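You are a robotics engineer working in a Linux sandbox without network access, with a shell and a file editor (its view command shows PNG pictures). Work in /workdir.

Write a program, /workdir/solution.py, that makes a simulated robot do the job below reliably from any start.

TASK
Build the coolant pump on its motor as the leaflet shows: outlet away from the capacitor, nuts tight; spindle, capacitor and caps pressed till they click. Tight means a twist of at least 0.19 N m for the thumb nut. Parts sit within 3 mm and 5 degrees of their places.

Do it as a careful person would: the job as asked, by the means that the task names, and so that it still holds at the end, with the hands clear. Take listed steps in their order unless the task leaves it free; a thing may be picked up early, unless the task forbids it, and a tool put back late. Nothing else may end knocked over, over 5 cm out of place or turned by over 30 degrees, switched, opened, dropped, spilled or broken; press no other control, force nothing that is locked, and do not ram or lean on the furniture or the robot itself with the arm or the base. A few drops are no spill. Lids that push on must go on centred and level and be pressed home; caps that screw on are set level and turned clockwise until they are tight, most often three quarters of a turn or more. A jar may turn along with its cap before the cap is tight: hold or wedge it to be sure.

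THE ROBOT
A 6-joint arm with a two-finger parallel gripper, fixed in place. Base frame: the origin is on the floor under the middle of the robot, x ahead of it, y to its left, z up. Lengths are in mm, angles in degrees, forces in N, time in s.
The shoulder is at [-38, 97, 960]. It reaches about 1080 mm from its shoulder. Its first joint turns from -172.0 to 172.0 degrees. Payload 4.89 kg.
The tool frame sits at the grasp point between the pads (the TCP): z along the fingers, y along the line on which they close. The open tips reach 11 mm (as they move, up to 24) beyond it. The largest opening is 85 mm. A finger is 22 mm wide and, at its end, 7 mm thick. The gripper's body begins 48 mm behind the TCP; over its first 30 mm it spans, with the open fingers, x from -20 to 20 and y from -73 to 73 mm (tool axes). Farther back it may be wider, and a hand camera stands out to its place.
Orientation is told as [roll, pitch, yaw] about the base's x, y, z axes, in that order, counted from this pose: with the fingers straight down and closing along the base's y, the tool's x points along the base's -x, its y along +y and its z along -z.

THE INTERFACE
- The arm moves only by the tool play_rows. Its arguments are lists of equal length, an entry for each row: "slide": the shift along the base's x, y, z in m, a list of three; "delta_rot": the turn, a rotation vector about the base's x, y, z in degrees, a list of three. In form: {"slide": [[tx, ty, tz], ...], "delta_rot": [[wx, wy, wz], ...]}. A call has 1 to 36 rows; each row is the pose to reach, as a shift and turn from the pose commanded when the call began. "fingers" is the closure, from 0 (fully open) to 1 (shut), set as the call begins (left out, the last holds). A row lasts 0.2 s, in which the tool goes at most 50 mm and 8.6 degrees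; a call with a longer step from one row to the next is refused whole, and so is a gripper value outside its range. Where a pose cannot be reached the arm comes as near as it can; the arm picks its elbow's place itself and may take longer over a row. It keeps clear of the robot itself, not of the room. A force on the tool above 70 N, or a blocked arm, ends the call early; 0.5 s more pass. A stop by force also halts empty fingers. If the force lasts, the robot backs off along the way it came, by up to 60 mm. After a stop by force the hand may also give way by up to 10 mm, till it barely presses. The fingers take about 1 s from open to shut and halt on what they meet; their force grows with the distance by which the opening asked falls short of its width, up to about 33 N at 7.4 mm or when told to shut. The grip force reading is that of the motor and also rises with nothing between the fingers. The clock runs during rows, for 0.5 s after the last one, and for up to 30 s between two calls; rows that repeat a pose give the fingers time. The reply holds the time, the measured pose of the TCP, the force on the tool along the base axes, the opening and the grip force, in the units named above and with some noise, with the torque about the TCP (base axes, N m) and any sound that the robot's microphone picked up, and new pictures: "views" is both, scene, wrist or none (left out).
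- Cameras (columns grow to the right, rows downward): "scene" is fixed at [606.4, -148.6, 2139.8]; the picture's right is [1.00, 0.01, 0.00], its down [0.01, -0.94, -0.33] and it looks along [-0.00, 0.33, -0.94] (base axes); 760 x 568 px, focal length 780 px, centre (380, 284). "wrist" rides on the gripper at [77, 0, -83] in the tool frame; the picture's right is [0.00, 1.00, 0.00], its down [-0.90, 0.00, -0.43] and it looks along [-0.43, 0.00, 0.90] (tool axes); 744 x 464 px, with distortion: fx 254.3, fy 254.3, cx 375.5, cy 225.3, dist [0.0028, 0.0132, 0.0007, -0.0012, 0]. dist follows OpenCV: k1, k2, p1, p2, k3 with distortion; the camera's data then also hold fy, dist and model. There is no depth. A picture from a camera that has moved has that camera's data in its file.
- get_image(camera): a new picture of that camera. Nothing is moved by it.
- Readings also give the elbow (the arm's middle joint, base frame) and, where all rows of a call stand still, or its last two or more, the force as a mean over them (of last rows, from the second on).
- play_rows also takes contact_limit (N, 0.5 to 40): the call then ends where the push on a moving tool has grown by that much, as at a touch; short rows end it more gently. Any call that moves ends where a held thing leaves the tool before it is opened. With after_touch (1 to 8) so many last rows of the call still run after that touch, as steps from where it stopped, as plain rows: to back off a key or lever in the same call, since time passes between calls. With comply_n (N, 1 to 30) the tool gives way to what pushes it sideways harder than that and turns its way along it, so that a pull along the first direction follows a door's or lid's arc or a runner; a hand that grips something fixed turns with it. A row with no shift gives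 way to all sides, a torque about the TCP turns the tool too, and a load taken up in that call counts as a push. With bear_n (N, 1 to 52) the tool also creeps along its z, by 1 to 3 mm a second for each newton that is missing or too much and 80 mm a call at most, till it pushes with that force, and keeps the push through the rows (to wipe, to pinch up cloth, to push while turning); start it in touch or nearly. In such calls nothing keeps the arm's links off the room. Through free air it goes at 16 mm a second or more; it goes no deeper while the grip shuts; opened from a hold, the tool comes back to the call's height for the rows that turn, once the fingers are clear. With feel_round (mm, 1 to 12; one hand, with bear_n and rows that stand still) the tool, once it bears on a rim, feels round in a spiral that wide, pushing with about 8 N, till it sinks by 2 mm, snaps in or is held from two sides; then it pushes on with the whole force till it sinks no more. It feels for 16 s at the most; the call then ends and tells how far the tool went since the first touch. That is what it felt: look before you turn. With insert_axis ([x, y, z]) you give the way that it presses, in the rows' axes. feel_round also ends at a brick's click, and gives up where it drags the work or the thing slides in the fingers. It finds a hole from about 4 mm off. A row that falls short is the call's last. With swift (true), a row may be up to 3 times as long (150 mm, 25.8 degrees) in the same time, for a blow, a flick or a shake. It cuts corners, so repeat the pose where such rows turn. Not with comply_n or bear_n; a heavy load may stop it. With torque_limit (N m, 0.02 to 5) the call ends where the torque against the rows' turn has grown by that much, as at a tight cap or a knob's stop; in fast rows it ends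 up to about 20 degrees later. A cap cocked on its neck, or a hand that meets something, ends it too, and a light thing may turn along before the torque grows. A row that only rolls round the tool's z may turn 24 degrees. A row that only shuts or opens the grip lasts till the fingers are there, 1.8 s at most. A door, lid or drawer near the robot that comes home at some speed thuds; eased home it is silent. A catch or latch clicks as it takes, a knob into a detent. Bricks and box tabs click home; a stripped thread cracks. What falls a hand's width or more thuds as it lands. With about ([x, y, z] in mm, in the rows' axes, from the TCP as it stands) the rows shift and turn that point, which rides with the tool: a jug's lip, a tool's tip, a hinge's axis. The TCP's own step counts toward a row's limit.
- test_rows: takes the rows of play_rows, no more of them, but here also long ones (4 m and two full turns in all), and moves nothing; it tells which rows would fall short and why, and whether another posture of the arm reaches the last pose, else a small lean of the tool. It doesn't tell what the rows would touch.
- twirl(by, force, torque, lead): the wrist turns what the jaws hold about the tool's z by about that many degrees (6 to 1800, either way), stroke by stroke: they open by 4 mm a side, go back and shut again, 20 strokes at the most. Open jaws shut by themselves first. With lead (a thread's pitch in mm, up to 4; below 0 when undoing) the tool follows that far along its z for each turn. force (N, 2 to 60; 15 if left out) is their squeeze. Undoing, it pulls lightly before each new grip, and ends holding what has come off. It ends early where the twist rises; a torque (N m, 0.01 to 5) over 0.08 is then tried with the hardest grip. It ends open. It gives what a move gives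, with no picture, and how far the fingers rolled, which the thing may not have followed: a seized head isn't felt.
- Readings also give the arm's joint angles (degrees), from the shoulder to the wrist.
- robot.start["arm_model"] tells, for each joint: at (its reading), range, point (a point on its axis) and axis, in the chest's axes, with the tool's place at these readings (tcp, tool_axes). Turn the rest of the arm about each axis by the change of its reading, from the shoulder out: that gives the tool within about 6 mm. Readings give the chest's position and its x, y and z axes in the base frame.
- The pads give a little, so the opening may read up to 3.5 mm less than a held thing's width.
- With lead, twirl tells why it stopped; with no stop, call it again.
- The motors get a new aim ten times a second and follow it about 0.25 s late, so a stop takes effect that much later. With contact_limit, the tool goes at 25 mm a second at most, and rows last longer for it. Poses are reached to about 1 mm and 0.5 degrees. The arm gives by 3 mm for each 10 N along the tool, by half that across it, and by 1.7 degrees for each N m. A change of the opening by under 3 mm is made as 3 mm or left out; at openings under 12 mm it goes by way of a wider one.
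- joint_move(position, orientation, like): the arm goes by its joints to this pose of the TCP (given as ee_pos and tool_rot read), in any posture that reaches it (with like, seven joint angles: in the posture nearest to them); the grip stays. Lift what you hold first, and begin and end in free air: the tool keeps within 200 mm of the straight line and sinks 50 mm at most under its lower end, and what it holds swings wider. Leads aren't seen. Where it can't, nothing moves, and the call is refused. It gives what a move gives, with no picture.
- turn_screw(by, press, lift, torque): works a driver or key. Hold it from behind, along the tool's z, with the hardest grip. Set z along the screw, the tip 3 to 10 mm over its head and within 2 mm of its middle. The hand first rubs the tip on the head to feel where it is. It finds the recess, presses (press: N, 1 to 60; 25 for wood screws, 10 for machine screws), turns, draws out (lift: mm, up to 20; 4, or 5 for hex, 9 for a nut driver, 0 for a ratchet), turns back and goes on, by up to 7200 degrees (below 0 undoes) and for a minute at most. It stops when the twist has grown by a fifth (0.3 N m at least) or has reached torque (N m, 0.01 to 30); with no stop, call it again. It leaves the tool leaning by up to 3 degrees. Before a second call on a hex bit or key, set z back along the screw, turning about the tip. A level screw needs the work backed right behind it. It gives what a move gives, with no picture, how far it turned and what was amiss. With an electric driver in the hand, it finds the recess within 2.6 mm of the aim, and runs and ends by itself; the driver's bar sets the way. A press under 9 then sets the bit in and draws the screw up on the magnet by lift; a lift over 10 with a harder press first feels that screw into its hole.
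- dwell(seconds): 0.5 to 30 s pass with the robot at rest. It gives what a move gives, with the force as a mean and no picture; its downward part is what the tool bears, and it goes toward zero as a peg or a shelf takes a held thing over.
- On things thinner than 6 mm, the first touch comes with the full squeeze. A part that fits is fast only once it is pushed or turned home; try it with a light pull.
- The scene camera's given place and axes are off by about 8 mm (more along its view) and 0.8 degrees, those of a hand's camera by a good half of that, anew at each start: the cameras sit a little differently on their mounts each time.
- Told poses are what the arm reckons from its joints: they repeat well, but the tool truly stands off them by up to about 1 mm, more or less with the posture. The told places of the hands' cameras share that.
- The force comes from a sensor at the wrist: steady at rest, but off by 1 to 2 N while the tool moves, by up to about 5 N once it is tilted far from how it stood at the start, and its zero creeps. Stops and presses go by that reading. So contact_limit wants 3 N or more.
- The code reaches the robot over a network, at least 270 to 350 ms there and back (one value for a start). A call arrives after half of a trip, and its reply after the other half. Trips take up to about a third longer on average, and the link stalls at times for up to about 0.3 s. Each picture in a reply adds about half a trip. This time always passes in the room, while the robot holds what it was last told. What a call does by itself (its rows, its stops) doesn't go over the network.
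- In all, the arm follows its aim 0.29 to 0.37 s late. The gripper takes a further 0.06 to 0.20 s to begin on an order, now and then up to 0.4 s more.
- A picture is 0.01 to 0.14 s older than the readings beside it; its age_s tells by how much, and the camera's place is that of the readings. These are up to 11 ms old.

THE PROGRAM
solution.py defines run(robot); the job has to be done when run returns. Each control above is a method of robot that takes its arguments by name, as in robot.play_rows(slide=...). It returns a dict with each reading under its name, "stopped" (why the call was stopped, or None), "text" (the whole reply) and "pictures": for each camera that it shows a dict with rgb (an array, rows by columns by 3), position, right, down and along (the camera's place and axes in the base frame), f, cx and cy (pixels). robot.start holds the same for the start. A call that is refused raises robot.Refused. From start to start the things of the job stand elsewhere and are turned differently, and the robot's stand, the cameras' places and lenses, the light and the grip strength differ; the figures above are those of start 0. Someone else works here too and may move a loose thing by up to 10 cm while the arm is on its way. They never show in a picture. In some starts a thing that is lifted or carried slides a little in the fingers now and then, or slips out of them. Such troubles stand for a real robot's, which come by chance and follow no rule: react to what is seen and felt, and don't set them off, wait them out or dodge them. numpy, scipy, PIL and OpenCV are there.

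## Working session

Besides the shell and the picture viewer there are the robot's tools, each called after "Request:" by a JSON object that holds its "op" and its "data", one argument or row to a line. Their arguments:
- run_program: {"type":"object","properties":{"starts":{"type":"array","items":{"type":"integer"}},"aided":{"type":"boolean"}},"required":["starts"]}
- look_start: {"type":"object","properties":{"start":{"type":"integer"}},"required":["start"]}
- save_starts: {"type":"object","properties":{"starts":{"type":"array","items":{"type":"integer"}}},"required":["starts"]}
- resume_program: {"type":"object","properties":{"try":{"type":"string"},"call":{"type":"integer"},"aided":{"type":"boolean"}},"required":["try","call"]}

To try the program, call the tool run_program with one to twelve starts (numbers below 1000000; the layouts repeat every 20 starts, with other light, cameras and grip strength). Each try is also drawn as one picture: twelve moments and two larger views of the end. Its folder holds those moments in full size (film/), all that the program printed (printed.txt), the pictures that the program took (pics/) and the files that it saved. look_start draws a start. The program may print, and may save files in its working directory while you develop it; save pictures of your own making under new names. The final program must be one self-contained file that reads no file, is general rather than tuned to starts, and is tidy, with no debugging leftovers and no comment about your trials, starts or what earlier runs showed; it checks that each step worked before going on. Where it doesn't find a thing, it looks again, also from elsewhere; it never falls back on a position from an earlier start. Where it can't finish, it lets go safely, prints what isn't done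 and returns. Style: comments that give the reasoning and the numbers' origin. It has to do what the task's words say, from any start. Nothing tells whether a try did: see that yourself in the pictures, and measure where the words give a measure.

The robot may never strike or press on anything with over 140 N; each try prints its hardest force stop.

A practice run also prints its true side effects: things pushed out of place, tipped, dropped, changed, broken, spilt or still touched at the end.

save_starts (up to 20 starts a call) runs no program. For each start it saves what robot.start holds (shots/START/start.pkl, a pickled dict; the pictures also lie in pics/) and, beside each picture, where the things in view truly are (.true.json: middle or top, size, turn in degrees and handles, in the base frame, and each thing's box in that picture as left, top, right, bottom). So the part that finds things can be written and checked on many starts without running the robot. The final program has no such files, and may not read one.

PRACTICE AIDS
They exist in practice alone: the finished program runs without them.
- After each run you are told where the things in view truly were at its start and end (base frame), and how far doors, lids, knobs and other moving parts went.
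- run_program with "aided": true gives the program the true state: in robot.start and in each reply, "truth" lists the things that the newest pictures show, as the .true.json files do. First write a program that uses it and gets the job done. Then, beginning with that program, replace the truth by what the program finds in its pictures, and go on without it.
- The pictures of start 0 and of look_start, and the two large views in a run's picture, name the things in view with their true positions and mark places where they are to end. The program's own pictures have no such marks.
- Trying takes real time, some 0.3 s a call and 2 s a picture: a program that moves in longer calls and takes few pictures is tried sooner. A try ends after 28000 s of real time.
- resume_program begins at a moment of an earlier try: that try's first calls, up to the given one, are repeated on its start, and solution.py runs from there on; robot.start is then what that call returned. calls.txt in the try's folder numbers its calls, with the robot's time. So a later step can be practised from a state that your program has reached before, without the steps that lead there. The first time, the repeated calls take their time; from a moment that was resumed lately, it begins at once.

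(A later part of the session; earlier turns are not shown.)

```bash
cd /workdir && mkdir -p bak/src_032 && cp src/*.py bak/src_032/ && cat src/a_head.py src/b_geom.py src/c_shapes.py
```

```text
import contextlib
import functools
import itertools

import cv2
import numpy as np
from scipy import ndimage
from scipy.spatial.transform import Rotation


# ---------------------------------------------------------------------------
# Poses (4 x 4 matrices, mm) and solids
# ---------------------------------------------------------------------------

X, Y, Z = np.eye(3)


def unit(v):
    v = np.asarray(v, float)
    return v / np.maximum(np.linalg.norm(v, axis=-1, keepdims=True), 1e-12)


def norm(v):
    return float(np.linalg.norm(v))


def pose(rotation, place):
    T = np.eye(4)
    T[:3, :3], T[:3, 3] = rotation, place
    return T


def shift(x=0.0, y=0.0, z=0.0):
    return pose(np.eye(3), (x, y, z))


def turn(vector):
    """Turn about the origin by a rotation vector in degrees."""
    return pose(cv2.Rodrigues(np.radians(np.array(vector, float)))[0], 0)


def inverse(T):
    return pose(T[:3, :3].T, -T[:3, :3].T @ T[:3, 3])


def apply(T, points):
    return np.asarray(points, float) @ T[:3, :3].T + T[:3, 3]


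def turn_between(A, B):
    """Rotation vector (degrees, outer frame) that turns pose A into pose B."""
    return Rotation.from_matrix(B[:3, :3] @ A[:3, :3].T).as_rotvec(degrees=True)


def angle(a, b):
    return float(np.degrees(np.arccos(np.clip(unit(a) @ unit(b), -1, 1))))


def heading(v):
    return float(np.degrees(np.arctan2(v[1], v[0])))


def level(degrees):
    """The level unit vector of that heading."""
    return np.array([np.cos(np.radians(degrees)), np.sin(np.radians(degrees)), 0.0])


def wrap(degrees):
    return (degrees + 180.0) % 360.0 - 180.0


def lean(T):
    """Angle between a part's axis and the vertical."""
    return angle(T[:3, 2], Z)


def swing(a, b):
    """The shortest turn that takes direction a to direction b."""
    return turn(unit(np.cross(a, b)) * angle(a, b))


def along(axis, place):
    """A pose at that place whose z is the given axis."""
    z = unit(axis)
    x = unit(np.cross(Y if abs(z[1]) < 0.9 else X, z))
    return pose(np.c_[x, np.cross(z, x), z], place)


def moved(T, vector):
    return shift(*vector) @ T


def blend(A, B, k):
    """The pose at fraction k of the straight way from A to B."""
    return pose(turn(k * turn_between(A, B))[:3, :3] @ A[:3, :3], A[:3, 3] + k * (B[:3, 3] - A[:3, 3]))


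def steps_between(A, B, mm, degrees):
    """Poses on the straight way from A to B, no more than that far apart."""
    count = int(np.ceil(max(norm((B - A)[:3, 3]) / mm, norm(turn_between(A, B)) / degrees, 1)))
    return [blend(A, B, k / count) for k in range(1, count)] + [B]


def grid(*ranges):
    """All combinations of the given x, y and z values."""
    return np.stack(np.meshgrid(*ranges, indexing="ij"), -1).reshape(-1, len(ranges)).astype(float)


def span(half, step):
    return np.arange(-np.ceil(half / step), np.ceil(half / step) + 1) * step


class Ring:
    """A cylinder along z, hollow if it has a bore. drawn says which of its edges show in a picture:
    T and B the outer rim at top and bottom, t and b the bore's, S the sides."""

    def __init__(self, radius, z0, z1, bore=0.0, at=(0.0, 0.0), drawn="TBSt"):
        self.radius, self.z0, self.z1, self.bore, self.drawn = radius, z0, z1, bore, drawn
        self.at = np.array(at, float)

    def shifted(self, x, y, z):
        return Ring(self.radius, self.z0 + z, self.z1 + z, self.bore, self.at + (x, y), self.drawn)

    def distance(self, P):
        r = np.hypot(P[:, 0] - self.at[0], P[:, 1] - self.at[1])
        dr = np.maximum(r - self.radius, self.bore - r) if self.bore else r - self.radius
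        dz = np.maximum(self.z0 - P[:, 2], P[:, 2] - self.z1)
        return np.hypot(np.maximum(dr, 0), np.maximum(dz, 0)) + np.minimum(np.maximum(dr, dz), 0)

    def hides(self, P, eye, skin=0.15):
        """Which lines from the points to the eye pass through it? The skin spares its own edges."""
        d, o = eye - P, P[:, :2] - self.at
        dz = np.where(np.abs(d[:, 2]) < 1e-9, 1e-9, d[:, 2])
        ta, tb = (self.z0 + skin - P[:, 2]) / dz, (self.z1 - skin - P[:, 2]) / dz
        t0, t1 = np.maximum(np.minimum(ta, tb), 0), np.minimum(np.maximum(ta, tb), 1)
        a, b, c = (d[:, :2] ** 2).sum(1) + 1e-9, (o * d[:, :2]).sum(1), (o ** 2).sum(1)
        nearest, first, last = (a * t * t + 2 * b * t + c for t in (np.clip(-b / a, t0, t1), t0, t1))
        inside = np.maximum(first, last) < (self.bore + skin) ** 2
        return (t0 < t1) & (nearest < (self.radius - skin) ** 2) & ~inside

    def circle(self, radius, z, count):
        a = (np.arange(count) + 0.5) * 2 * np.pi / count
        c, s = np.cos(a), np.sin(a)
        return np.c_[self.at[0] + radius * c, self.at[1] + radius * s, np.full(count, z)], np.c_[-s, c, 0 * a]

    def edges(self, eye, pitch):
        """Points on its edges as seen from the eye, with their tangents."""
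        rims = {"T": (self.radius, self.z1), "B": (self.radius, self.z0),
                "t": (self.bore, self.z1), "b": (self.bore, self.z0)}
        out = [self.circle(r, z, max(12, int(2 * np.pi * r / pitch)))
               for key, (r, z) in rims.items() if key in self.drawn and r]
        e = eye[:2] - self.at
        if "S" in self.drawn and norm(e) > self.radius * 1.2:
            count = max(1, int((self.z1 - self.z0) / pitch))
            z = self.z0 + (np.arange(count) + 0.5) / count * (self.z1 - self.z0)
            for side in (-1, 1):
                a = np.arctan2(e[1], e[0]) + side * np.arccos(self.radius / norm(e))
                xy = self.at + self.radius * np.array([np.cos(a), np.sin(a)])
                out.append((np.c_[np.tile(xy, (count, 1)), z], np.tile(Z, (count, 1))))
        return out

    def corners(self):
        return np.vstack([self.circle(self.radius, z, 20)[0] for z in (self.z0, self.z1)])


class Box:
    """A box along the axes. If drawn, the four edges of its top show in a picture."""

    def __init__(self, low, high, drawn=False):
        self.low, self.high, self.drawn = np.minimum(low, high) * 1.0, np.maximum(low, high) * 1.0, drawn

    def shifted(self, x, y, z):
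        return Box(self.low + (x, y, z), self.high + (x, y, z), self.drawn)

    def distance(self, P):
        d = np.maximum(self.low - P, P - self.high)
        return np.linalg.norm(np.maximum(d, 0), axis=1) + np.minimum(d.max(1), 0)

    def hides(self, P, eye, skin=0.15):
        d = eye - P
        d = np.where(np.abs(d) < 1e-9, 1e-9, d)
        ta, tb = (self.low + skin - P) / d, (self.high - skin - P) / d
        return np.maximum(np.minimum(ta, tb).max(1), 0) < np.minimum(np.maximum(ta, tb).min(1), 1)

    def edges(self, eye, pitch):
        top = self.corners()[[1, 3, 7, 5]]
        out = []
        for a, b in zip(top, np.roll(top, 1, 0)) if self.drawn else ():
            count = max(1, int(norm(b - a) / pitch / 2))
            out.append((a + np.outer((np.arange(count) + 0.5) / count, b - a), np.tile(unit(b - a), (count, 1))))
        return out

    def corners(self):
        return grid(*zip(self.low, self.high))

    def skin(self, pitch):
        """Points all over its faces."""
        P = grid(*(np.linspace(a, b, int(np.ceil((b - a) / pitch)) + 1) for a, b in zip(self.low, self.high)))
        return P[self.distance(P) > -1e-6]


def distance_to(solids, T, P):
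    """Distance of each point from the solids, which stand at pose T."""
    local = apply(inverse(T), P)
    return np.min([s.distance(local) for s in solids], 0)


def hidden_by(solids, T, P, eye):
    local, eye = apply(inverse(T), P), apply(inverse(T), eye)
    return np.any([s.hides(local, eye) for s in solids], 0)


# ---------------------------------------------------------------------------
# The shapes of things, measured from close pictures (mm; origin at the middle of the foot, z up)
# ---------------------------------------------------------------------------

BENCH = 740.0        # nominal height of the bench; the motor's pictures refine it
BOARD = 10.0         # thickness of the two parts boards
FLANGE = 104.0       # the motor's flange, over the bench
STUD_TOP = 153.0
STUDS = [(35.36 * a, 35.36 * b) for a, b in ((1, 1), (-1, -1), (1, -1), (-1, 1))]   # crosswise, on a 100 mm circle
SOCKET_X = -90.0     # the capacitor's socket, from the motor's axis; the outlet is to point the other way
SOCKET_TOP = 94.0
OUTLET_X = 70.0      # the casing's outlet, from its axis
LUG_TOP = 40.0
PORT_TOP = 73.0


MAT, GREY, DARK, YELLOW, RED = range(5)      # classes of colour


class Shape:
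    """A kind of thing. A part is taken by the width grip, between the two heights of one of its bands; from straight
    above, the fingertips go down to the height tips. A ring that is pinched by its wall has that wall at offset."""

    def __init__(self, name, solids, colours=(), grip=0.0, bands=(), tips=0.0, offset=0.0, is_round=True):
        self.name, self.solids, self.colours, self.is_round = name, solids, colours, is_round
        self.grip, self.bands, self.tips, self.offset = grip, bands, tips, offset
        self.hull = np.vstack([s.corners() for s in solids])
        self.height = self.hull[:, 2].max()
        self.middle = np.array([0, 0, self.height / 2])
        self.radius = np.linalg.norm(self.hull - self.middle, axis=1).max()
        self.pitch = float(np.clip(self.radius / 14, 1.0, 6.0))      # spacing of the points along its edges
        self.thin = min(self.height, grip) <= 6     # only held if the fingertips stand on whatever it lies on

    def looks_like(self, other):
        return bool(set(self.colours) & set(other.colours))

    def core(self):
        """Points all through it, and their distances from its skin (below 0 inside)."""
        low, high = self.hull.min(0), self.hull.max(0)
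        P = np.vstack([self.hull, (low + high) / 2 + grid(*(span(half, self.pitch) for half in (high - low) / 2))])
        depth = distance_to(self.solids, np.eye(4), P)
        return P[depth < 1], depth[depth < 1]


CAN = Shape("magnet can", [Ring(17.7, 0, 30, 16, drawn="BS"), Ring(16, 0, 2, drawn=""), Ring(29, 30, 36, 15.9),
                           Ring(25.2, 36, 39.8, 22.1, drawn="Tt"), Ring(9.2, 2, 7.5, 4.8, drawn="Tt")],
            [YELLOW], grip=58, bands=[(30, 36)], tips=31.0)
SPINDLE = Shape("spindle", [Ring(3, 0, 6, drawn="BS"), Ring(5.5, 6, 9), Ring(3, 9, 56.5, drawn="TS")],
                [GREY], grip=6, bands=[(46, 56), (32, 42), (18, 28)], tips=42.0)
WASHER = Shape("thrust washer", [Ring(9, 0, 3, 3.8)], [RED], grip=18, bands=[(0, 3)], tips=-0.5)
IMPELLER = Shape("impeller", [Ring(14.5, 0, 27, 3, drawn="BSb"), Ring(21.1, 27, 29, 3, drawn="B"),
                              Ring(8.6, 29, 36.3, 3, drawn="Tt")], [GREY, DARK], grip=42, bands=[(27, 33)], tips=26.5)
SEAL = Shape("seal", [Ring(29, 1.2, 2.3, 25.4, drawn="Tt")], [RED], grip=5.6, bands=[(0, 3.5)], tips=-1.5, offset=26.3)
OUTLET = [Box((36, -8, 12), (OUTLET_X, 8, 28)), Ring(10.3, 12.5, PORT_TOP, at=(OUTLET_X, 0))]
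CASING = Shape("casing", [Ring(37, 0, 38), Ring(10.3, 38, PORT_TOP, drawn="TS")] + OUTLET
               + [Ring(9.4, 0, LUG_TOP, 3.35, at) for at in STUDS],
               [DARK], grip=20.6, bands=[(52, 73)], tips=46.0, is_round=False)
NUT = Shape("thumb nut", [Ring(12.5, 5.3, 15, 2.85), Ring(6.7, 0, 5.3, 2.85, drawn="BSb")],
            [YELLOW], grip=25, bands=[(5.3, 15)], tips=6.0)
CAP = Shape("port cap", [Ring(14, 0, 13.5, 11, drawn="BSb"), Ring(14, 13.5, 15.7, drawn="TS")],
            [YELLOW], grip=28, bands=[(0, 15.7)], tips=3.0)
# The black band lies nearer to the capacitor's top, as the leaflet draws it.
CAPACITOR = Shape("capacitor", [Ring(12.4, 0.6, 28.3, drawn="BS"), Ring(12.4, 28.3, 40, drawn="TBS"),
                                Ring(12.4, 40, 57.2, drawn="TS")], [GREY, DARK], grip=25, tips=36.0,
                  bands=[(32, 52), (18, 38), (3, 20)])

MOTOR = Shape("motor", [Ring(60, 94, FLANGE, 20.2, drawn="TBt"), Ring(41, 8, 93.5, 18.8, drawn="t"),
                        Box((-105, -74.7, 0), (75, 74.7, 8), True), Box((-110, -22, 40), (-40, 22, 76.2), True),
                        Ring(17, 76.2, SOCKET_TOP, 14, (SOCKET_X, 0), "Tt")]
              + [Ring(2.8, FLANGE, STUD_TOP, at=at, drawn="S") for at in STUDS], is_round=False)

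# The board with the small parts: two cups, the seal's bridge, a pin and three posts.
WASHER_POSTS, SPINDLE_POST, SEAL_BRIDGE = [(60, -75), (0, -75)], (60, -15), (-45, 60)
KIT_BOARD = Shape("parts board", [Box((-100, -110, 0), (100, 110, BOARD), True), Ring(22, BOARD, 42, 18.5, (50, 60)),
                                  Ring(16.5, BOARD, 20, 13.3, (-65, -50)), Ring(2.5, BOARD, 20, at=(-5, -10), drawn=""),
                                  Box((-82, 52, BOARD), (-8, 68, 20), True), Ring(11.5, 20, 24, at=SEAL_BRIDGE, drawn="T")]
                  + [Ring(6.5, BOARD, 19.5, 3.3 * (at is SPINDLE_POST), at, "") for at in WASHER_POSTS + [SPINDLE_POST]],
                  is_round=False)
STOCK = ([(WASHER, (*at, 19.7)) for at in WASHER_POSTS]
         + [(SPINDLE, (*SPINDLE_POST, 13.8)), (SEAL, (*SEAL_BRIDGE, 20))])
BARE_BOARD = Shape("second board", [Box((-110, -120, 0), (110, 120, BOARD), True)], is_round=False)
# The leaflet is an A3 sheet that leans back by 28 degrees; steps of 30 mm stand for the slope.
LEAFLET = Shape("leaflet", [Box((-225, z * np.tan(np.radians(28)), z), (225, 195, z + 30)) for z in range(0, 270, 30)]
                + [Box((-212, -0.5, -1), (212, 0.5, 0.5), True)],
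                is_round=False)


PALM = Box((-20, -73, -110), (20, 73, -48))


def fingertip(width):
    """How far the tips reach beyond the TCP: the fingers swing on 57.5 mm links, from 11 mm when open to 24."""
    return 11.0 + np.sqrt(57.5 ** 2 - (width / 2 - 5.5) ** 2) - 44.0


def fingers(width):
    """Pad, back and knuckle of both fingers, in the tool frame."""
    tip, w = fingertip(width), width / 2
    return [box for s in (-1, 1) for box in (Box((-11, s * w, tip - 38), (11, s * (w + 7.5), tip)),
                                             Box((-8, s * w, tip - 38), (8, s * (w + 14), tip - 7)),
                                             Box((-19, s * w, tip - 64), (19, s * (w + 34), tip - 37)))]


@functools.lru_cache(maxsize=None)
def hand_points(width):
    """Points over the hand, and the room to leave round each: none at the pads, more on the rougher outline."""
    side = 64 + width / 8
    body = [Box((-20, -side, -110), (20, side, -48)),
            Box((62, -16, -135), (99, 16, -76)),          # the camera with its bracket
            Box((-57, -19, -125), (-30, 19, -88))]        # the box across from it
    boxes = zip(fingers(width) + body, (3.5, 6, 7) * 2 + (8,) * 3, (0, 1, 3) * 2 + (4,) * 3)
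    points = [(box.skin(pitch), room) for box, pitch, room in boxes]
    return np.vstack([p for p, _ in points]), np.concatenate([np.full(len(p), room) for p, room in points])


class Thing:
    """A shape at a pose. doubt (mm) is how far off that pose may be, and is kept clear round it."""

    def __init__(self, shape, T, doubt=0.0, stock=False):
        self.shape, self.pose, self.doubt = shape, T, doubt
        self.share = self.evidence = 0.0        # how well it fitted the pictures
        self.stock = stock                      # whether it stands in its place on the parts board

    @property
    def middle(self):
        return apply(self.pose, self.shape.middle)

    @property
    def sure(self):
        """True fits gather 3 to 20 times the part's radius as evidence; chance fits hardly reach 2.5 times."""
        return self.evidence > 2.5 * self.shape.radius

    def distance(self, P):
        return distance_to(self.shape.solids, self.pose, P) - self.doubt

    def hides(self, P, eye):
        return hidden_by(self.shape.solids, self.pose, P, eye)

    def may_hide(self, centre, radius, eye):
        """A quick test by bounding balls: can it be in the way to anything in that ball?"""
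        way = eye - centre
        nearest = centre + way * np.clip((self.middle - centre) @ way / (way @ way), 0, 1)
        return norm(nearest - self.middle) < self.shape.radius + radius
```

```bash
cd /workdir && cat src/d_vision.py
```

```text
# ---------------------------------------------------------------------------
# Pictures and the fitting of shapes to them
# ---------------------------------------------------------------------------

# The wrist camera's nominal pose in the tool frame (x right, y down, z along its view).
NOMINAL_MOUNT = shift(77, 0, -83) @ turn(-25.5 * Y) @ turn(90 * Z)
MAT_COLOUR = np.array([83.5, 100.0, 75.5])      # the bench's mat, when the boards look neutral grey
PLAIN_EDGE = 0.12                               # change of brightness per pixel at which an edge counts half


class Lens:
    """The wrist camera. Its mount is some 5 mm off the told one, so all views share one that is refined."""

    def __init__(self, picture):
        self.matrix = np.array([[picture["f"], 0, picture["cx"] - 0.5],
                                [0, picture.get("fy", picture["f"]), picture["cy"] - 0.5], [0, 0, 1]])
        self.size = picture["rgb"].shape[1::-1]
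        self.straight = cv2.initUndistortRectifyMap(self.matrix, np.array(picture.get("dist", np.zeros(5)), float),
                                                    None, self.matrix, self.size, cv2.CV_32FC1)
        self.frame = grown(cv2.remap(np.ones(self.size[::-1], np.uint8), *self.straight, cv2.INTER_NEAREST), -4)
        self.mount = NOMINAL_MOUNT.copy()
        self.gains = np.ones(3, np.float32)

    def balance(self, views):
        """Take the colour cast out by the green mat, which is the commonest greenish colour."""
        rgb = np.vstack([view.image[::4, ::4].reshape(-1, 3) for view in views]) + 2
        green = np.log(rgb[:, 1] ** 2 / (rgb[:, 0] * rgb[:, 2]))
        counts, bins = np.histogram(green, np.arange(0.18, 1.0, 0.02))
        commonest = bins[np.argmax(ndimage.gaussian_filter1d(counts * 1.0, 2))] + 0.01
        self.gains = (MAT_COLOUR / np.median(rgb[np.abs(green - commonest) < 0.06], 0)).astype(np.float32)


def sample(image, pixels):
    """The image's values at an (n, m, 2) array of pixels."""
    pixels = np.asarray(pixels, np.float32)
    return cv2.remap(image, pixels[..., 0], pixels[..., 1], cv2.INTER_LINEAR, borderMode=cv2.BORDER_REPLICATE)


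def grown(mask, pixels):
    """The mask widened by so many pixels, or narrowed if that is below 0."""
    disc = cv2.getStructuringElement(cv2.MORPH_ELLIPSE, (2 * abs(pixels) + 1,) * 2)
    return (cv2.dilate if pixels > 0 else cv2.erode)(mask.astype(np.uint8), disc, borderValue=0) > 0


def filled(size, pixels):
    """The mask of the pixels' convex hull."""
    mask = np.zeros(size, np.uint8)
    if len(pixels):
        cv2.fillConvexPoly(mask, cv2.convexHull(np.clip(pixels, -3e4, 3e4).round().astype(np.int32)), 1)
    return mask > 0


def oriented_edges(image):
    """For eight directions, how near each pixel is to a plain edge across that direction (0 to 1)."""
    gx, gy = (cv2.Sobel(image, -1, *order, scale=1 / 8) for order in ((1, 0), (0, 1)))
    xx, xy, yy = (cv2.transform(product, np.ones((1, 3))) for product in (gx * gx, gx * gy, gy * gy))
    square = xx + yy + 1e-6
    contrast = square / (cv2.transform(image, np.ones((1, 3)) / 3) + 25) ** 2
    strength = contrast / (contrast + PLAIN_EDGE ** 2)
    maps = []
    for a in np.arange(8) * np.pi / 8:
        c, s = float(np.cos(a)), float(np.sin(a))
        across = xx * c * c + 2 * xy * c * s + yy * s * s
        before, after = (cv2.warpAffine(across, np.array([[1, 0, k * c], [0, 1, k * s]]), across.shape[::-1])
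                         for k in (-1, 1))
        ridge = strength * np.square(np.square(across / square)) * (across >= np.maximum(before, after))
        maps.append(cv2.GaussianBlur(cv2.dilate(ridge, np.ones((3, 3))), (0, 0), 0.9))
    return np.minimum(np.array(maps) * 1.1, 1)


def direction_bins(normals):
    return np.rint(np.arctan2(normals[:, 1], normals[:, 0]) / np.pi * 8).astype(int) % 8


class View:
    """One wrist picture, freed of its distortion, with the pose of the tool that took it."""

    def __init__(self, reply, lens):
        picture = reply["pictures"]["wrist"]
        self.lens, self.hand = lens, fingers(float(reply["gripper_width"])) + [PALM]
        self.held = None        # the part in the hand, where it hides things
        # The picture's axes are told more finely than tool_rot is.
        axes = Rotation.from_matrix(np.c_[picture["right"], picture["down"], picture["along"]]).as_matrix()
        self.tool = pose(axes @ NOMINAL_MOUNT[:3, :3].T, reply["ee_pos"])
        smooth = cv2.GaussianBlur(picture["rgb"].astype(np.float32), (0, 0), 0.7)
        self.image = cv2.remap(smooth, *lens.straight, cv2.INTER_CUBIC, borderMode=cv2.BORDER_REPLICATE).clip(0, 255)

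    @property
    def camera(self):
        return self.tool @ self.lens.mount

    @property
    def eye(self):
        return self.camera[:3, 3]

    def project(self, P):
        P = apply(inverse(self.camera), P) @ self.lens.matrix.T
        return P[..., :2] / np.maximum(P[..., 2:], 1.0)

    def shows(self, P):
        """Which points lie in the picture and not behind the hand?"""
        u, v = self.project(P).clip(0, np.array(self.lens.size) - 1).astype(int).T
        shown = self.lens.frame[v, u] & ~hidden_by(self.hand, self.tool, P, self.eye)
        return shown & ~self.held.hides(P, self.eye) if self.held else shown

    def outline(self, solids, T):
        """The pixels that the solids cover."""
        mask = np.zeros(self.lens.frame.shape, bool)
        for solid in solids:
            P = apply(T, solid.corners())
            if apply(inverse(self.camera), P)[:, 2].max() > 0:
                mask |= filled(mask.shape, self.project(P))
        return mask

    def free(self, others=()):
        """The pixels in which neither the hand nor one of the other things is seen."""
        mask = self.lens.frame & ~grown(self.outline(self.hand, self.tool), 12)
        for other in [*others, *filter(None, [self.held])]:
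            mask &= ~grown(self.outline(other.shape.solids, other.pose), 3)
        return mask

    def edge_maps(self):
        return (oriented_edges(self.image) * 255).astype(np.uint8)

    def colours(self):
        """The class of each pixel. As logarithms, red over green and green over blue are -0.16 and 0.25 on the mat,
        0 and 0 on grey, 0.2 and 0.4 or more on brass and yellow, 0.5 or more and 0.15 to 0.6 on the red parts. The 12
        that is added keeps the grain of black things from counting as colour."""
        rgb = cv2.GaussianBlur(self.image, (0, 0), 0.8) * self.lens.gains
        r, g, b = np.moveaxis(np.log(rgb + 12), 2, 0)
        classes = np.where(rgb[..., 1] < 50, DARK, GREY).astype(np.uint8)
        classes[(r - g < -0.07) & (g - b > 0.11) & (rgb[..., 1] > 28)] = MAT
        classes[(r - b > 0.27) & (r - g > 0.03) & (rgb[..., 0] > 35)] = YELLOW
        classes[(r - g > np.clip(1.3 * (g - b), 0.27, 0.42)) & (rgb[..., 0] > 24)] = RED
        return classes


class Plan:
    """A square of the bench seen from above, in cells; its rows run along y."""

    def __init__(self, centre, half, cell):
        self.cell, self.count = cell, 2 * int(np.ceil(half / cell)) + 1
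        self.corner = np.array(centre[:2], float) - cell * (self.count // 2)
        self.xy = self.corner + cell * np.moveaxis(np.mgrid[:self.count, :self.count][::-1], 0, 2)

    def within(self, outline):
        """The cells inside a convex outline."""
        return filled((self.count,) * 2, (outline[:, 0] - self.corner) / self.cell)

    def lay(self, view, image, z):
        """A picture of that view, laid on the level plane at that height."""
        plane = np.array([[self.cell, 0, self.corner[0]], [0, self.cell, self.corner[1]], [0, 0, z], [0, 0, 1]])
        homography = view.lens.matrix @ inverse(view.camera)[:3] @ plane
        return cv2.warpPerspective(image.astype(np.float32), homography, (self.count,) * 2,
                                   flags=cv2.INTER_LINEAR | cv2.WARP_INVERSE_MAP)

    def weight(self, view, mask, z):
        """How much the view tells of each cell: nothing off the mask or lower than 30 degrees over the plane."""
        steep = (view.eye[2] - z) / np.hypot(np.linalg.norm(self.xy - view.eye[:2], axis=2), view.eye[2] - z)
        ahead = (self.xy - view.eye[:2]) @ view.camera[:2, 2] + (z - view.eye[2]) * view.camera[2, 2] > 0
        return ((self.lay(view, mask, z) > 0.99) * ahead * (steep > 0.5) * steep ** 3).astype(np.float32)


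def visible_edges(solids, T, view, pitch, others=()):
    """Points on the edges of the solids that the view shows (their own frame), and the normals in the picture."""
    eye = apply(inverse(T), view.eye)
    pieces = [piece for s in solids for piece in s.edges(eye, pitch)]
    P, tangent = np.vstack([p for p, _ in pieces]), np.vstack([t for _, t in pieces])
    world = apply(T, P)
    keep = view.shows(world) & ~hidden_by(solids, T, world, view.eye)
    for other in others:
        if other.may_hide(T[:3, 3], np.linalg.norm(P, axis=1).max(), view.eye):
            keep &= ~other.hides(world, view.eye)
    P, tangent = P[keep], tangent[keep]
    way = unit(view.project(apply(T, P + 0.1 * tangent)) - view.project(apply(T, P)))
    return P, way[:, ::-1] * (1, -1)


def find_edges(view, pixels, normals, reach):
    """Along each normal, the offset of the likeliest edge within reach (pixels) and its strength (0 to 1)."""
    steps = np.arange(-np.ceil(reach * 2) - 2, np.ceil(reach * 2) + 3) * 0.5
    line = pixels[:, None] + steps[None, :, None] * normals[:, None]
    aside = (normals[:, ::-1] * (1, -1))[:, None]
    colour = sum(sample(view.image, line + k * aside) for k in (-1, 0, 1)) / 3
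    slope = np.linalg.norm(colour[:, 2:] - colour[:, :-2], axis=2)
    # Contrast counts against brightness, so that edges on black parts count too; it saturates at a plain edge.
    contrast = slope[:, 1:-1] / (colour[:, 2:-2].mean(2) + 25)
    peak = (slope[:, 1:-1] >= slope[:, :-2]) & (slope[:, 1:-1] > slope[:, 2:])
    strength = peak * contrast ** 2 / (contrast ** 2 + PLAIN_EDGE ** 2)
    best = np.argmax(strength * np.exp(-0.5 * (steps[2:-2] / (0.7 * reach)) ** 2), axis=1)
    rows = np.arange(len(best))
    before, at, after = (slope[rows, best + k] for k in (0, 1, 2))
    fine = np.clip(0.5 * (before - after) / np.minimum(before - 2 * at + after, -1e-6), -0.5, 0.5)
    return steps[best + 2] + 0.5 * fine, strength[rows, best]


def match(shape, T, views, others=()):
    """How well the shape's edges lie on edges of the pictures: the share that does, and the evidence (mm of edge
    found, less 0.4 of all that should show), which also tells a richer true pose from a plainer false one."""
    found = []
    for view in views:
        P, normals = visible_edges(shape.solids, T, view, shape.pitch, others)
        if len(P):
            offset, strength = find_edges(view, view.project(apply(T, P)), normals, 1.5)
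            found.append(strength * np.exp(-0.5 * (offset / 0.8) ** 2))
    if sum(map(len, found)) < 8:
        return 0.0, -np.inf
    found = np.concatenate(found)
    due = 0.3 if shape is CAN else 0.4      # the can's inner rims are faint
    return float(found.mean()), float((found - due).sum() * shape.pitch)


def refine(shape, T, views, spread, reaches=(4, 3, 2, 1.5, 1.5), frame=np.eye(3), others=(), calibrate=False):
    """Draw the shape's edges onto those of the pictures. spread tells how far the pose may be off: three shifts (mm)
    and three turns (degrees) along the axes of frame. With calibrate, the camera's mount is fitted as well."""
    spread = np.r_[np.maximum(spread, 1e-3), (5, 5, 5, 1, 1, 1) if calibrate else ()]
    total = np.zeros(len(spread))
    for reach in reaches:
        middle = apply(T, shape.middle)
        rows, offsets, strengths = [np.zeros((0, len(spread)))], [[]], [[]]
        for view in views:
            P, normals = visible_edges(shape.solids, T, view, shape.pitch, others)
            if not len(P):
                continue
            world = apply(T, P)
            pixels = view.project(world)
            offset, strength = find_edges(view, pixels, normals, reach)
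            # Pixels along the normal for each mm that a point moves.
            gain = np.stack([((view.project(world + 0.01 * a) - pixels) * normals).sum(1) * 100 for a in (X, Y, Z)], 1)
            row = [gain @ frame, np.radians(np.cross(world - middle, gain)) @ frame]
            if calibrate:
                axes = view.camera[:3, :3]
                row += [-gain @ axes, -np.radians(np.cross(world - view.eye, gain)) @ axes]
            rows.append(np.hstack(row))
            offsets.append(offset)
            strengths.append(strength)
        J, offset, strength = np.vstack(rows), np.concatenate(offsets), np.concatenate(strengths)
        step = np.zeros(len(spread))
        for _ in range(3):
            weight = strength / (1 + ((offset - J @ step) / (0.35 * reach)) ** 2)
            step = np.linalg.solve(J.T @ (J * weight[:, None]) + np.diag(spread ** -2),
                                   J.T @ (weight * offset) - total * spread ** -2)
        total += step
        T = shift(*(middle + frame @ step[:3])) @ turn(frame @ step[3:6]) @ shift(*-middle) @ T
        if calibrate:
            views[0].lens.mount = views[0].lens.mount @ shift(*step[6:9]) @ turn(step[9:])
    return T


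def search(shape, poses, shifts, views, others=()):
    """For each pose, the shift at which its edges fit best. Gives (evidence, pose) pairs, the best first."""
    results = []
    for T in poses:
        middle, score = apply(T, shape.middle), np.zeros(len(shifts))
        for view in views:
            P, normals = visible_edges(shape.solids, T, view, 2 * shape.pitch, others)
            maps = view.edge_maps
            # Small shifts move the whole outline alike.
            slid = (view.project(middle + shifts) - view.project(middle))[:, None] + view.project(apply(T, P))
            u, v = (np.clip(np.rint(slid[..., k]).astype(int), 0, maps.shape[2 - k] - 1) for k in (0, 1))
            score += maps[direction_bins(normals), v, u].sum(1) / 255 - 0.3 * len(P)
        results.append((score.max(), moved(T, shifts[score.argmax()])))
    return sorted(results, key=lambda r: -r[0])


def sweep(shape, views, masks, centre, half, yaws, mat):
    """Look for a large thing in a square, well inside the mat's outline. Its level rims are sought among the edges
    of the pictures, laid on the planes of those rims. Gives (evidence, pose) for each yaw, the best first."""
    cell = 4.0
    pieces = [piece for solid in shape.solids for piece in solid.edges(1e5 * Z, 4.0)]
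    P, tangent = np.vstack([p for p, _ in pieces]), np.vstack([t for _, t in pieces])
    keep = (tangent[:, 2] == 0) & ~hidden_by(shape.solids, np.eye(4), P, 1e5 * Z)
    P, tangent = P[keep], tangent[keep]
    border = int(np.linalg.norm(P[:, :2], axis=1).max() / cell) + 2
    plan = Plan(centre, half + border * cell, cell)
    planes = {}
    for z in [z for z in set(P[:, 2]) if np.mean(P[:, 2] == z) > 0.08]:
        edges, weights = 0, 0.05
        for view, mask in zip(views, masks):
            weight = plan.weight(view, mask, BENCH + z)
            if weight.any():
                smooth = cv2.GaussianBlur(view.image, (0, 0), 400 / (view.eye[2] - BENCH - z))
                edges = edges + (oriented_edges(plan.lay(view, smooth, BENCH + z)) - 0.3) * weight
                weights = weights + weight
        planes[z] = edges / weights + np.zeros((8, plan.count, plan.count), np.float32)
    results, inner = [], plan.count - 2 * border
    off_mat = ~grown(plan.within(mat), -12)[border:-border, border:-border]
    for yaw in yaws:
        R, score = turn(yaw * Z), off_mat * np.float32(-1e3)
        cells = np.rint(apply(R, P)[:, :2] / cell).astype(int) + border
        for (i, j), z, k in zip(cells, P[:, 2], direction_bins(np.cross(apply(R, tangent), Z))):
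            if z in planes:
                score += planes[z][k, j:j + inner, i:i + inner]
        j, i = np.unravel_index(score.argmax(), score.shape)
        results.append((score[j, i], shift(*plan.xy[j + border, i + border], BENCH) @ R))
    return sorted(results, key=lambda r: -r[0])
```

```bash
cd /workdir && cat src/e_bench.py
```

```text
# ---------------------------------------------------------------------------
# What stands where on the bench
# ---------------------------------------------------------------------------

SURVEY_HEIGHT = BENCH + 310     # of the TCP; the leaflet, the tallest thing, is 265 mm high
# Directions about 20 degrees apart in which a loose part's axis may point; refine does the rest.
AXES = [np.sin(np.radians(tilt)) * level(azimuth) + np.cos(np.radians(tilt)) * Z
        for tilt, count in ((0, 1), (180, 1), (90, 24), (28, 9), (53, 14), (73, 16), (107, 16), (127, 14), (152, 9))
        for azimuth in np.arange(count) * 360 / count]


def resting(shape, T, place):
    """The pose with T's orientation whose middle is over that place and whose lowest point is at its height."""
    T = pose(T[:3, :3], 0)
    return moved(T, place - np.r_[apply(T, shape.middle)[:2], apply(T, shape.hull)[:, 2].min()])


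def turned(shape, T, change):
    """The pose after a turn about the part's middle, given in its own frame."""
    return T @ shift(*shape.middle) @ change @ shift(*-shape.middle)


def nearest_views(views, place, others, count):
    """The views that see that place from nearest by."""
    probe = place + grid((-8, 8), (-8, 8), (0,))
    good = [view for view in views if view.shows(probe).all() and angle(view.eye - place, Z) < 65
            and not any(other.hides(probe, view.eye).all() for other in others)]
    return sorted(good, key=lambda view: norm(view.eye - place))[:count]


def own_colour(shape, T, views, others):
    """The share of the shape in the pictures that has its colour. The casing's outlet, which alone tells how it is
    turned, has to have that colour by itself too."""
    shares = []
    for solids in [shape.solids] + [OUTLET] * (shape is CASING):
        points, seen = shape.core[0], []
        points = apply(T, points[distance_to(solids, np.eye(4), points) < -0.3])
        points = points[::1 + len(points) // 300]
        for view in views:
            hidden = [other.hides(points, view.eye) for other in others]
            u, v = view.project(points[~np.any(hidden + [~view.shows(points)], 0)]).round().astype(int).T
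            seen.extend(view.colours[v, u])
        shares += [float(np.mean(np.isin(seen, shape.colours)))] if len(seen) > 5 else [] if shares else [0.0]
    return min(shares)


def suspects(colour, area, thickness):
    """The parts that a patch of that colour, area and half width can be. The casing covers 6500 square mm,
    the can 2600, the impeller and the capacitor 1400 each, a cap 600, a nut 500 and the spindle 350."""
    if thickness > 55 or (area > 4500 and colour != DARK):
        return []
    if colour == RED:
        return [WASHER, SEAL]
    if colour == YELLOW:
        return [NUT, CAP] * bool(thickness < 21) + [CAN] * bool(area > 800)
    if area > 3000 and colour == DARK:
        return [CASING]
    return [IMPELLER, CAPACITOR] * bool(area > 300) + [SPINDLE] * bool(thickness < 7)


class Bench:
    def __init__(self):
        self.outline = None         # of the mat
        self.pump = self.kit = self.leaflet = None
        self.boards, self.parts = [], []
        self.wanted = []            # the shapes of the parts that are not yet on the pump

    @property
    def large(self):
        return [thing for thing in (self.pump, self.leaflet) if thing] + self.boards

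    def others(self, *but):
        return [thing for thing in self.large + self.parts if thing not in but]

    def inside(self, xy):
        """How far the point lies inside the edge of the mat; as long as that is not seen, it may be anywhere."""
        return 0.0 if self.outline is None else cv2.pointPolygonTest(self.outline, (float(xy[0]), float(xy[1])), True)

    def heights(self, place, reach):
        """The heights at which the lowest point of a part may be that is within reach of that place: from the mat
        up to the top of whatever it may lie on or lean against there."""
        tops = [0.0]
        for thing in self.boards + [self.pump]:
            x, y, _ = apply(inverse(thing.pose), place)
            tops += [top for solid in thing.shape.solids for top in [solid.corners()[:, 2].max()]
                     if solid.distance(np.array([[x, y, top]]))[0] < reach]
        heights = BENCH + np.arange(0, max(tops) + 3, BOARD / 3)
        return heights[np.argsort(np.abs(heights - place[2]))[:1]] if place[2] - reach > heights[-1] else \
            heights[(heights > place[2] - reach) & (heights < place[2] + reach / 2)]

    def support(self, shape, T, others):
        """The gap between a part and what it may rest on (below 0 if it is inside something), and whether anything
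        props it up more than 6 mm over its lowest point. Other parts may be 3 mm off where they were seen."""
        P, depth = apply(T, shape.core[0]), shape.core[1]
        gaps = P[:, 2] - BENCH + depth
        for other in others:
            if (other.sure or other in self.large) and other.distance([apply(T, shape.middle)])[0] < shape.radius + 3:
                found = distance_to(other.shape.solids, other.pose, P) + depth
                gaps = np.minimum(gaps, found if other in self.large else np.minimum(found + 3, found.clip(0)))
        return gaps.min(), bool(np.any((gaps < 2.5) & (P[:, 2] + depth > P[:, 2].min() + 6)))

    # -- the large things --

    def find_mat(self, views):
        plan = Plan((0, 0), 1500, 8)
        weights = [plan.weight(view, view.free(), BENCH) for view in views]
        mat = sum(w * plan.lay(view, view.colours == MAT, BENCH) for view, w in zip(views, weights))
        labels, _ = ndimage.label(grown(grown(mat > 0.5 * sum(weights) + 1e-3, -1), 2))
        sizes = np.bincount(labels.ravel(), minlength=2)[1:]
        if sizes.max() * plan.cell ** 2 > 100 ** 2:
            cells = np.isin(labels, 1 + np.nonzero(sizes > 0.15 * sizes.max())[0])
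            self.outline = cv2.convexHull(plan.xy[grown(cells, -1)].astype(np.float32))

    def whole(self):
        """Centre and half width of a square that holds the mat."""
        low, high = self.outline.min(0)[0], self.outline.max(0)[0]
        return (low + high) / 2, float((high - low).max() / 2)

    def find_large(self, shape, views, centre, half, others, yaws=range(0, 360, 4), reach=6):
        """The best fit of a large thing in that square, as (share, pose)."""
        found = sweep(shape, views, [view.free(others) for view in views], centre, half, yaws, self.outline)
        tried, fits = [], []
        for _, T in found:
            if len(tried) < 5 and all(angle(T[:3, 0], A[:3, 0]) > 30 or norm(T[:3, 3] - A[:3, 3]) > 40 for A in tried):
                tried.append(T)
                near = sorted(views, key=lambda view: norm(view.eye - T[:3, 3]))[:5]
                T = refine(shape, T, near, (6, 6, 0, 0, 0, 3), (reach, 0.7 * reach, 3, 2, 1.5), others=others)
                fits.append((*match(shape, T, near, others), T))
        share, _, T = max(fits, key=lambda fit: fit[0] * (fit[1] > -np.inf))
        return share, T

    def find_pump(self, views, calibrate):
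        """Look for it all over the mat. With calibrate, a first fit of the camera's mount is made on it."""
        known = self.pump or Thing(MOTOR, shift(z=BENCH))
        _, T = self.find_large(known.shape, views, *self.whole(), [])
        T[2, 3] = known.pose[2, 3]
        near = sorted(views, key=lambda view: norm(view.eye - T[:3, 3]))[:5]
        for _ in range(2 * calibrate):
            T = refine(known.shape, T, near, (8, 8, 0, 0, 0, 3), (8, 6, 4, 3, 2, 1.5, 1.5), calibrate=True)
        if match(known.shape, T, near)[0] < 0.25:
            raise Trouble("the motor is not seen")
        self.pump = Thing(known.shape, T, 1.0)

    def follow_pump(self, views, least=0.33):
        """Refine where the pump stands. Someone may have moved it by 100 mm, so it is sought that far."""
        pump, others = self.pump, self.others(self.pump)
        T = refine(pump.shape, pump.pose, views, (4, 4, 0, 0, 0, 2), (5, 4, 3, 2, 1.5, 1.5), others=others)
        share, _ = match(pump.shape, T, views, others)
        if share < least:
            share, T = self.find_large(pump.shape, views, T[:3, 3], 130, [], heading(T[:3, 0]) + span(60, 3))
            T[2, 3] = pump.pose[2, 3]
        if share < least:
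            raise Trouble("the pump is not where it was")
        pump.pose, pump.share = T, share

    def find_boards(self, views):
        self.boards, self.kit = [], None
        for shape in (KIT_BOARD, BARE_BOARD):
            share, T = self.find_large(shape, views, *self.whole(), self.large)
            if share > 0.3:
                self.boards.append(Thing(shape, T, 1.0))
                self.kit = self.boards[-1] if shape is KIT_BOARD else self.kit

    def find_leaflet(self, views, base):
        """Its foot is the one long straight border of the mat that is left, away from the bench's own edges."""
        self.leaflet = None
        centre, half = self.whole()
        plan = Plan(centre, half, 16)
        inner = plan.xy[grown(plan.within(self.outline), -3)]
        inner = np.c_[inner, np.full(len(inner), BENCH)]
        masks = []
        for view in views:
            ahead = inner[apply(inverse(view.camera), inner)[:, 2] > 50]
            masks.append(filled(view.lens.frame.shape, view.project(ahead)) & view.free(self.large))
        facing = heading(centre - base[:2]) - 90
        _, T = sweep(LEAFLET, views, masks, centre, half, facing + span(60, 1.5), self.outline)[0]
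        self.leaflet = Thing(LEAFLET, refine(LEAFLET, T, views, (0, 4, 0, 0, 0, 1), frame=T[:3, :3]), 4.0)

    # -- the loose parts --

    def fit(self, shape, T, views, others):
        """Refine a part's pose; gives it as a thing that knows how well it fits. Wrong colours count against
        it, and so does floating over, or sinking into, its support by more than 2 mm."""
        T = refine(shape, T, views, (4, 4, 4, 10, 10, 10), others=others)
        if RED in shape.colours and lean(T) > 90:        # the washers and the seal are the same both ways up
            T = turned(shape, T, turn(180 * X))
        # A small part's lean hardly shows. With no prop it lies as it does on a plane: on one of its ends, or the
        # spindle on its collar and its top. That pose is taken unless it fits clearly worse.
        gap, propped = self.support(shape, T, others)
        rest = min([0, 180] + [93] * (shape is SPINDLE), key=lambda rest: abs(rest - lean(T)))
        if abs(rest - lean(T)) < 20:
            flat = turned(shape, T, turn(unit(np.cross(Z, T[:3, 2])) @ T[:3, :3] * (rest - lean(T))))
            flat = refine(shape, flat, views, (2, 2, 2, 0, 0, 2), (2, 1.5, 1.5), others=others)
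            flat_gap, _ = self.support(shape, flat, others)
            if rest % 180 and abs(flat_gap) < 2.5:      # a lying rod's height hardly shows either
                flat = refine(shape, moved(flat, -flat_gap * Z), views, (2, 2, 0, 0, 0, 2), (2, 1.5), others=others)
            loss = match(shape, T, views, others)[0] - match(shape, flat, views, others)[0]
            if loss < (0.04 if propped else 0.12):
                T, gap = flat, flat_gap
        thing = Thing(shape, T, 1.0 if views[0].eye[2] < SURVEY_HEIGHT else 3.0)
        thing.share, thing.evidence = match(shape, T, views, others)
        due = 0.6 if shape is CAPACITOR else 0.85       # its bright sides mirror the mat
        wrong = due - own_colour(shape, T, views, others)
        thing.evidence -= shape.radius * len(views) * (6 * max(wrong, 0) + max(abs(gap) - 1 - thing.doubt, 0))
        return thing

    def identify(self, shapes, place, views, others, half=14, toppled=False):
        """Which of the shapes lies at that place, and how? None if none of them fits. The casing is broad and
        heavy, and is taken to stand on its foot unless toppled is given."""
        views = nearest_views(views, place, others, 3)
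        if not views or not shapes:
            return None
        others = [other for other in others if any(other.may_hide(place, 90, view.eye) for view in views)]
        step, found = norm(views[0].eye - place) / 170, []          # about a pixel and a half
        for shape in shapes:
            axes = AXES if shape.is_round or toppled else [Z]
            spins = [0] if shape.is_round else range(0, 360, 20 if toppled else 8)
            turns = [along(axis, 0) @ turn(spin * Z) for axis in axes for spin in spins]
            wide = span(max(half, shape.height / 2 * shape.is_round), 1.5 * step)
            heights, coarse = self.heights(place, shape.radius + half), []
            for slab in np.array_split(heights, np.ceil(len(heights) / 4)):
                poses = [resting(shape, T, np.r_[place[:2], slab.mean()]) for T in turns]
                coarse += search(shape, poses, grid(wide, wide, slab - slab.mean()), views[:2])
            coarse.sort(key=lambda entry: -entry[0])
            poses = list(itertools.islice((T for _, T in coarse if abs(self.support(shape, T, others)[0]) < 7), 8))
            # Edges draw a pose in from about 3 degrees off, so the turns are made finer twice.
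            for degrees, reach in ((7, 2), (2.5, 1)):
                changes = grid(*[(-degrees, 0, degrees)] * 2, (0,) if shape.is_round else (-degrees, 0, degrees))
                shifts = grid(*[span(reach * step, step)] * 2, span(reach * step, reach * step))
                best = [search(shape, [turned(shape, T, turn(w)) for w in changes], shifts, views, others)[0]
                        for T in poses]
                poses = [T for _, T in sorted(best, key=lambda entry: -entry[0])[:4]]
            fits = [self.fit(shape, T, views, others) for T in poses]
            # The best fit is refined further, together with the poses that look most like it.
            alike = [0 * X, 180 * X] if shape.is_round else [quarter * Z for quarter in (0, 90, 180, 270)]
            for _ in range(2 if fits else 0):
                T = max(fits, key=lambda thing: thing.evidence).pose
                fits += [self.fit(shape, turned(shape, T, turn(w)), views, others) for w in alike]
            found += [thing for thing in fits if thing.evidence > 0]
        return max(found, key=lambda thing: thing.evidence, default=None)

    def stock(self):
        """The small parts that are still wanted, in their places on the parts board."""
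        return [Thing(shape, self.kit.pose @ shift(*place), 2.0, stock=True)
                for shape, place in STOCK if self.kit and shape in self.wanted]

    def find_all(self, views, missing=None):
        """Find the loose parts anew. The small ones hardly show from afar, so all but a missing kind are taken to be
        in their places on the parts board until a close look says otherwise."""
        self.parts = [part for part in self.stock() if part.shape is not missing]
        self.find_parts(views, *self.whole())

    def confirm_stock(self, part, views):
        """Is the part in its place? It stands upright at a known height there, so only x and y are sought."""
        shape, others = part.shape, self.others(part)
        _, T = search(shape, [part.pose], grid(span(6, 0.7), span(6, 0.7), (0,)), views, others)[0]
        part.pose, part.doubt = refine(shape, T, views, (1, 1, 0, 0, 0, 0), (2, 1.5, 1.5), others=others), 1.0
        part.share, part.evidence = match(shape, part.pose, views, others)
        return part.share > 0.25 and own_colour(shape, part.pose, views, ()) > 0.4

    def unexplained(self, views, plan):
        """For each cell, whether most views show something on it that is not known, and the votes for its colour."""
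        votes, total = np.zeros((5, plan.count, plan.count)), 1e-3
        raised = np.zeros((plan.count, plan.count), bool)
        cells = np.c_[plan.xy.reshape(-1, 2), np.full(plan.count ** 2, BENCH + 5)]
        for board in self.boards:
            raised |= (distance_to(board.shape.solids[:1], board.pose, cells) < 0).reshape(raised.shape)
        for view in views:
            free = view.free([thing for thing in self.others() if thing not in self.boards])
            colours = view.colours.copy()
            for board in self.boards:
                free &= ~grown(view.outline(board.shape.solids[1:], board.pose), 3)
                # On a grey board, a grey part shows only by its edges.
                face = view.outline([Box(board.shape.solids[0].low + BOARD * Z, board.shape.solids[0].high)], board.pose)
                edgy = grown(grown((view.edge_maps.max(0) > 130) & grown(face, -5), 4), -5)
                colours[grown(view.outline(board.shape.solids[:1], board.pose), 3) & (colours == GREY) & ~edgy] = MAT
            for z, cells in ((BENCH + 2, ~raised), (BENCH + BOARD + 2, raised)):
                weight = plan.weight(view, free, z) * cells
                total = total + weight
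                votes += [weight * plan.lay(view, colours == k, z) for k in range(5)]
        return votes[1:].sum(0) > 0.7 * total, votes

    def find_parts(self, views, centre, half):
        """Add whatever else lies in that square. What fits no part is kept as something to stay clear of."""
        plan = Plan(centre, half, 2.0)
        marked, votes = self.unexplained(views, plan)
        marked &= grown(plan.within(self.outline), -4)

        def explain(thing, margin):
            xy = plan.xy[marked]
            heights = np.arange(5, 60, 10) if thing in self.parts else (5,)
            marked[marked] = np.min([thing.distance(np.c_[xy, np.full(len(xy), BENCH + z)]) for z in heights], 0) > margin

        for thing in self.others(*self.boards):
            explain(thing, 4)
        for _ in range(40):
            labels, _ = ndimage.label(marked, np.ones((3, 3)))
            sizes = np.bincount(labels.ravel(), minlength=2)[1:] * plan.cell ** 2
            if sizes.max() < 70:
                break
            blob = labels == 1 + sizes.argmax()
            depth = ndimage.distance_transform_edt(blob) * plan.cell
            colour = 1 + int(votes[1:, blob & (depth >= 0.5 * depth.max())].sum(1).argmax())
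            around = np.linalg.norm(plan.xy - plan.xy[np.unravel_index(depth.argmax(), depth.shape)], axis=2)
            patch = blob & (around < max(3 * depth.max(), 20 if colour == YELLOW else 62))
            shapes = [shape for shape in suspects(colour, patch.sum() * plan.cell ** 2, depth.max())
                      if self.wanted.count(shape) > sum(part.shape is shape for part in self.parts if part.stock)]
            middle = plan.xy[patch & (around < 30) if CASING in shapes else patch].mean(0)
            thing = self.identify(shapes, np.r_[middle, BENCH + 15], views, self.others())
            if thing:
                self.parts.append(thing)
                explain(thing, 3 + thing.shape.height / 5)      # the taller a thing, the more its patch is smeared
                marked &= around > 5
            else:
                if depth.max() > 7:
                    (x, y), radius = cv2.minEnclosingCircle(plan.xy[patch].astype(np.float32))
                    shape = Shape("something", [Ring(radius, 0, min(2 * radius, 65))], [colour])
                    self.parts.append(Thing(shape, shift(x, y, BENCH)))
                marked &= ~patch

    def comb(self, shape, views, centre, half, count):
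        """Colour misses a grey part on a grey board, one that mirrors the mat, and whatever lies on the pump. So
        this tries one shape at the places in that square where the pictures show the most edges of its colour that
        the large things do not account for. Gives the fits, the best first."""
        plan, tall = Plan(centre, half, 5.0), [self.pump, self.leaflet]
        sure = [part for part in self.parts if part.sure]
        mat = plan.xy[grown(plan.within(self.outline), -2)]
        high = apply(self.pump.pose, grid(span(130, 5), span(90, 5), np.arange(70, 200, 10)))
        places = np.vstack([np.c_[mat, np.full(len(mat), BENCH + z)] for z in (8, 28, 50)] + [high])
        gap = self.pump.distance(places)
        places = places[(gap > -3) & ((places[:, 2] < BENCH + 60) | (gap < shape.radius))]
        busy, total = np.zeros((2, len(places)))
        for view in views:
            edges = (view.edge_maps.max(0) > 130) & view.free([self.leaflet] + sure)
            edges &= grown(np.isin(view.colours, shape.colours), 1)
            for thing in self.boards + [self.pump]:
                for outline in (view.outline([solid], thing.pose) for solid in thing.shape.solids):
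                    edges &= ~grown(outline, 2) | grown(outline, -3)
            steep = unit(view.eye - places)[:, 2]
            seen = np.nonzero((steep > 0.5) & view.shows(places))[0]
            seen = seen[~np.any([thing.hides(places[seen], view.eye) for thing in tall], 0)]
            u, v = view.project(places[seen]).astype(int).T
            blurred = cv2.GaussianBlur(edges * 1.0, (0, 0), 1800 / (view.eye[2] - BENCH))
            busy[seen] += steep[seen] ** 3 * np.sqrt(blurred[v, u].clip(0))
            total[seen] += steep[seen] ** 3
        busy, fits = busy / (total + 0.3), []
        for _ in range(count):
            place = places[busy.argmax()]
            if busy.max() > 0.1:
                fits += filter(None, [self.identify([shape], place, views, self.large + sure, 18)])
            busy[np.linalg.norm((places - place) / (28, 28, 45), axis=1) < 1] = 0
        leads = []
        for thing in sorted(fits, key=lambda thing: -thing.evidence):
            near = [part for part in self.parts + leads if norm(part.middle - thing.middle) < shape.radius]
            if all(part.shape is not shape for part in near):
                leads.append(thing)
        return leads
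```

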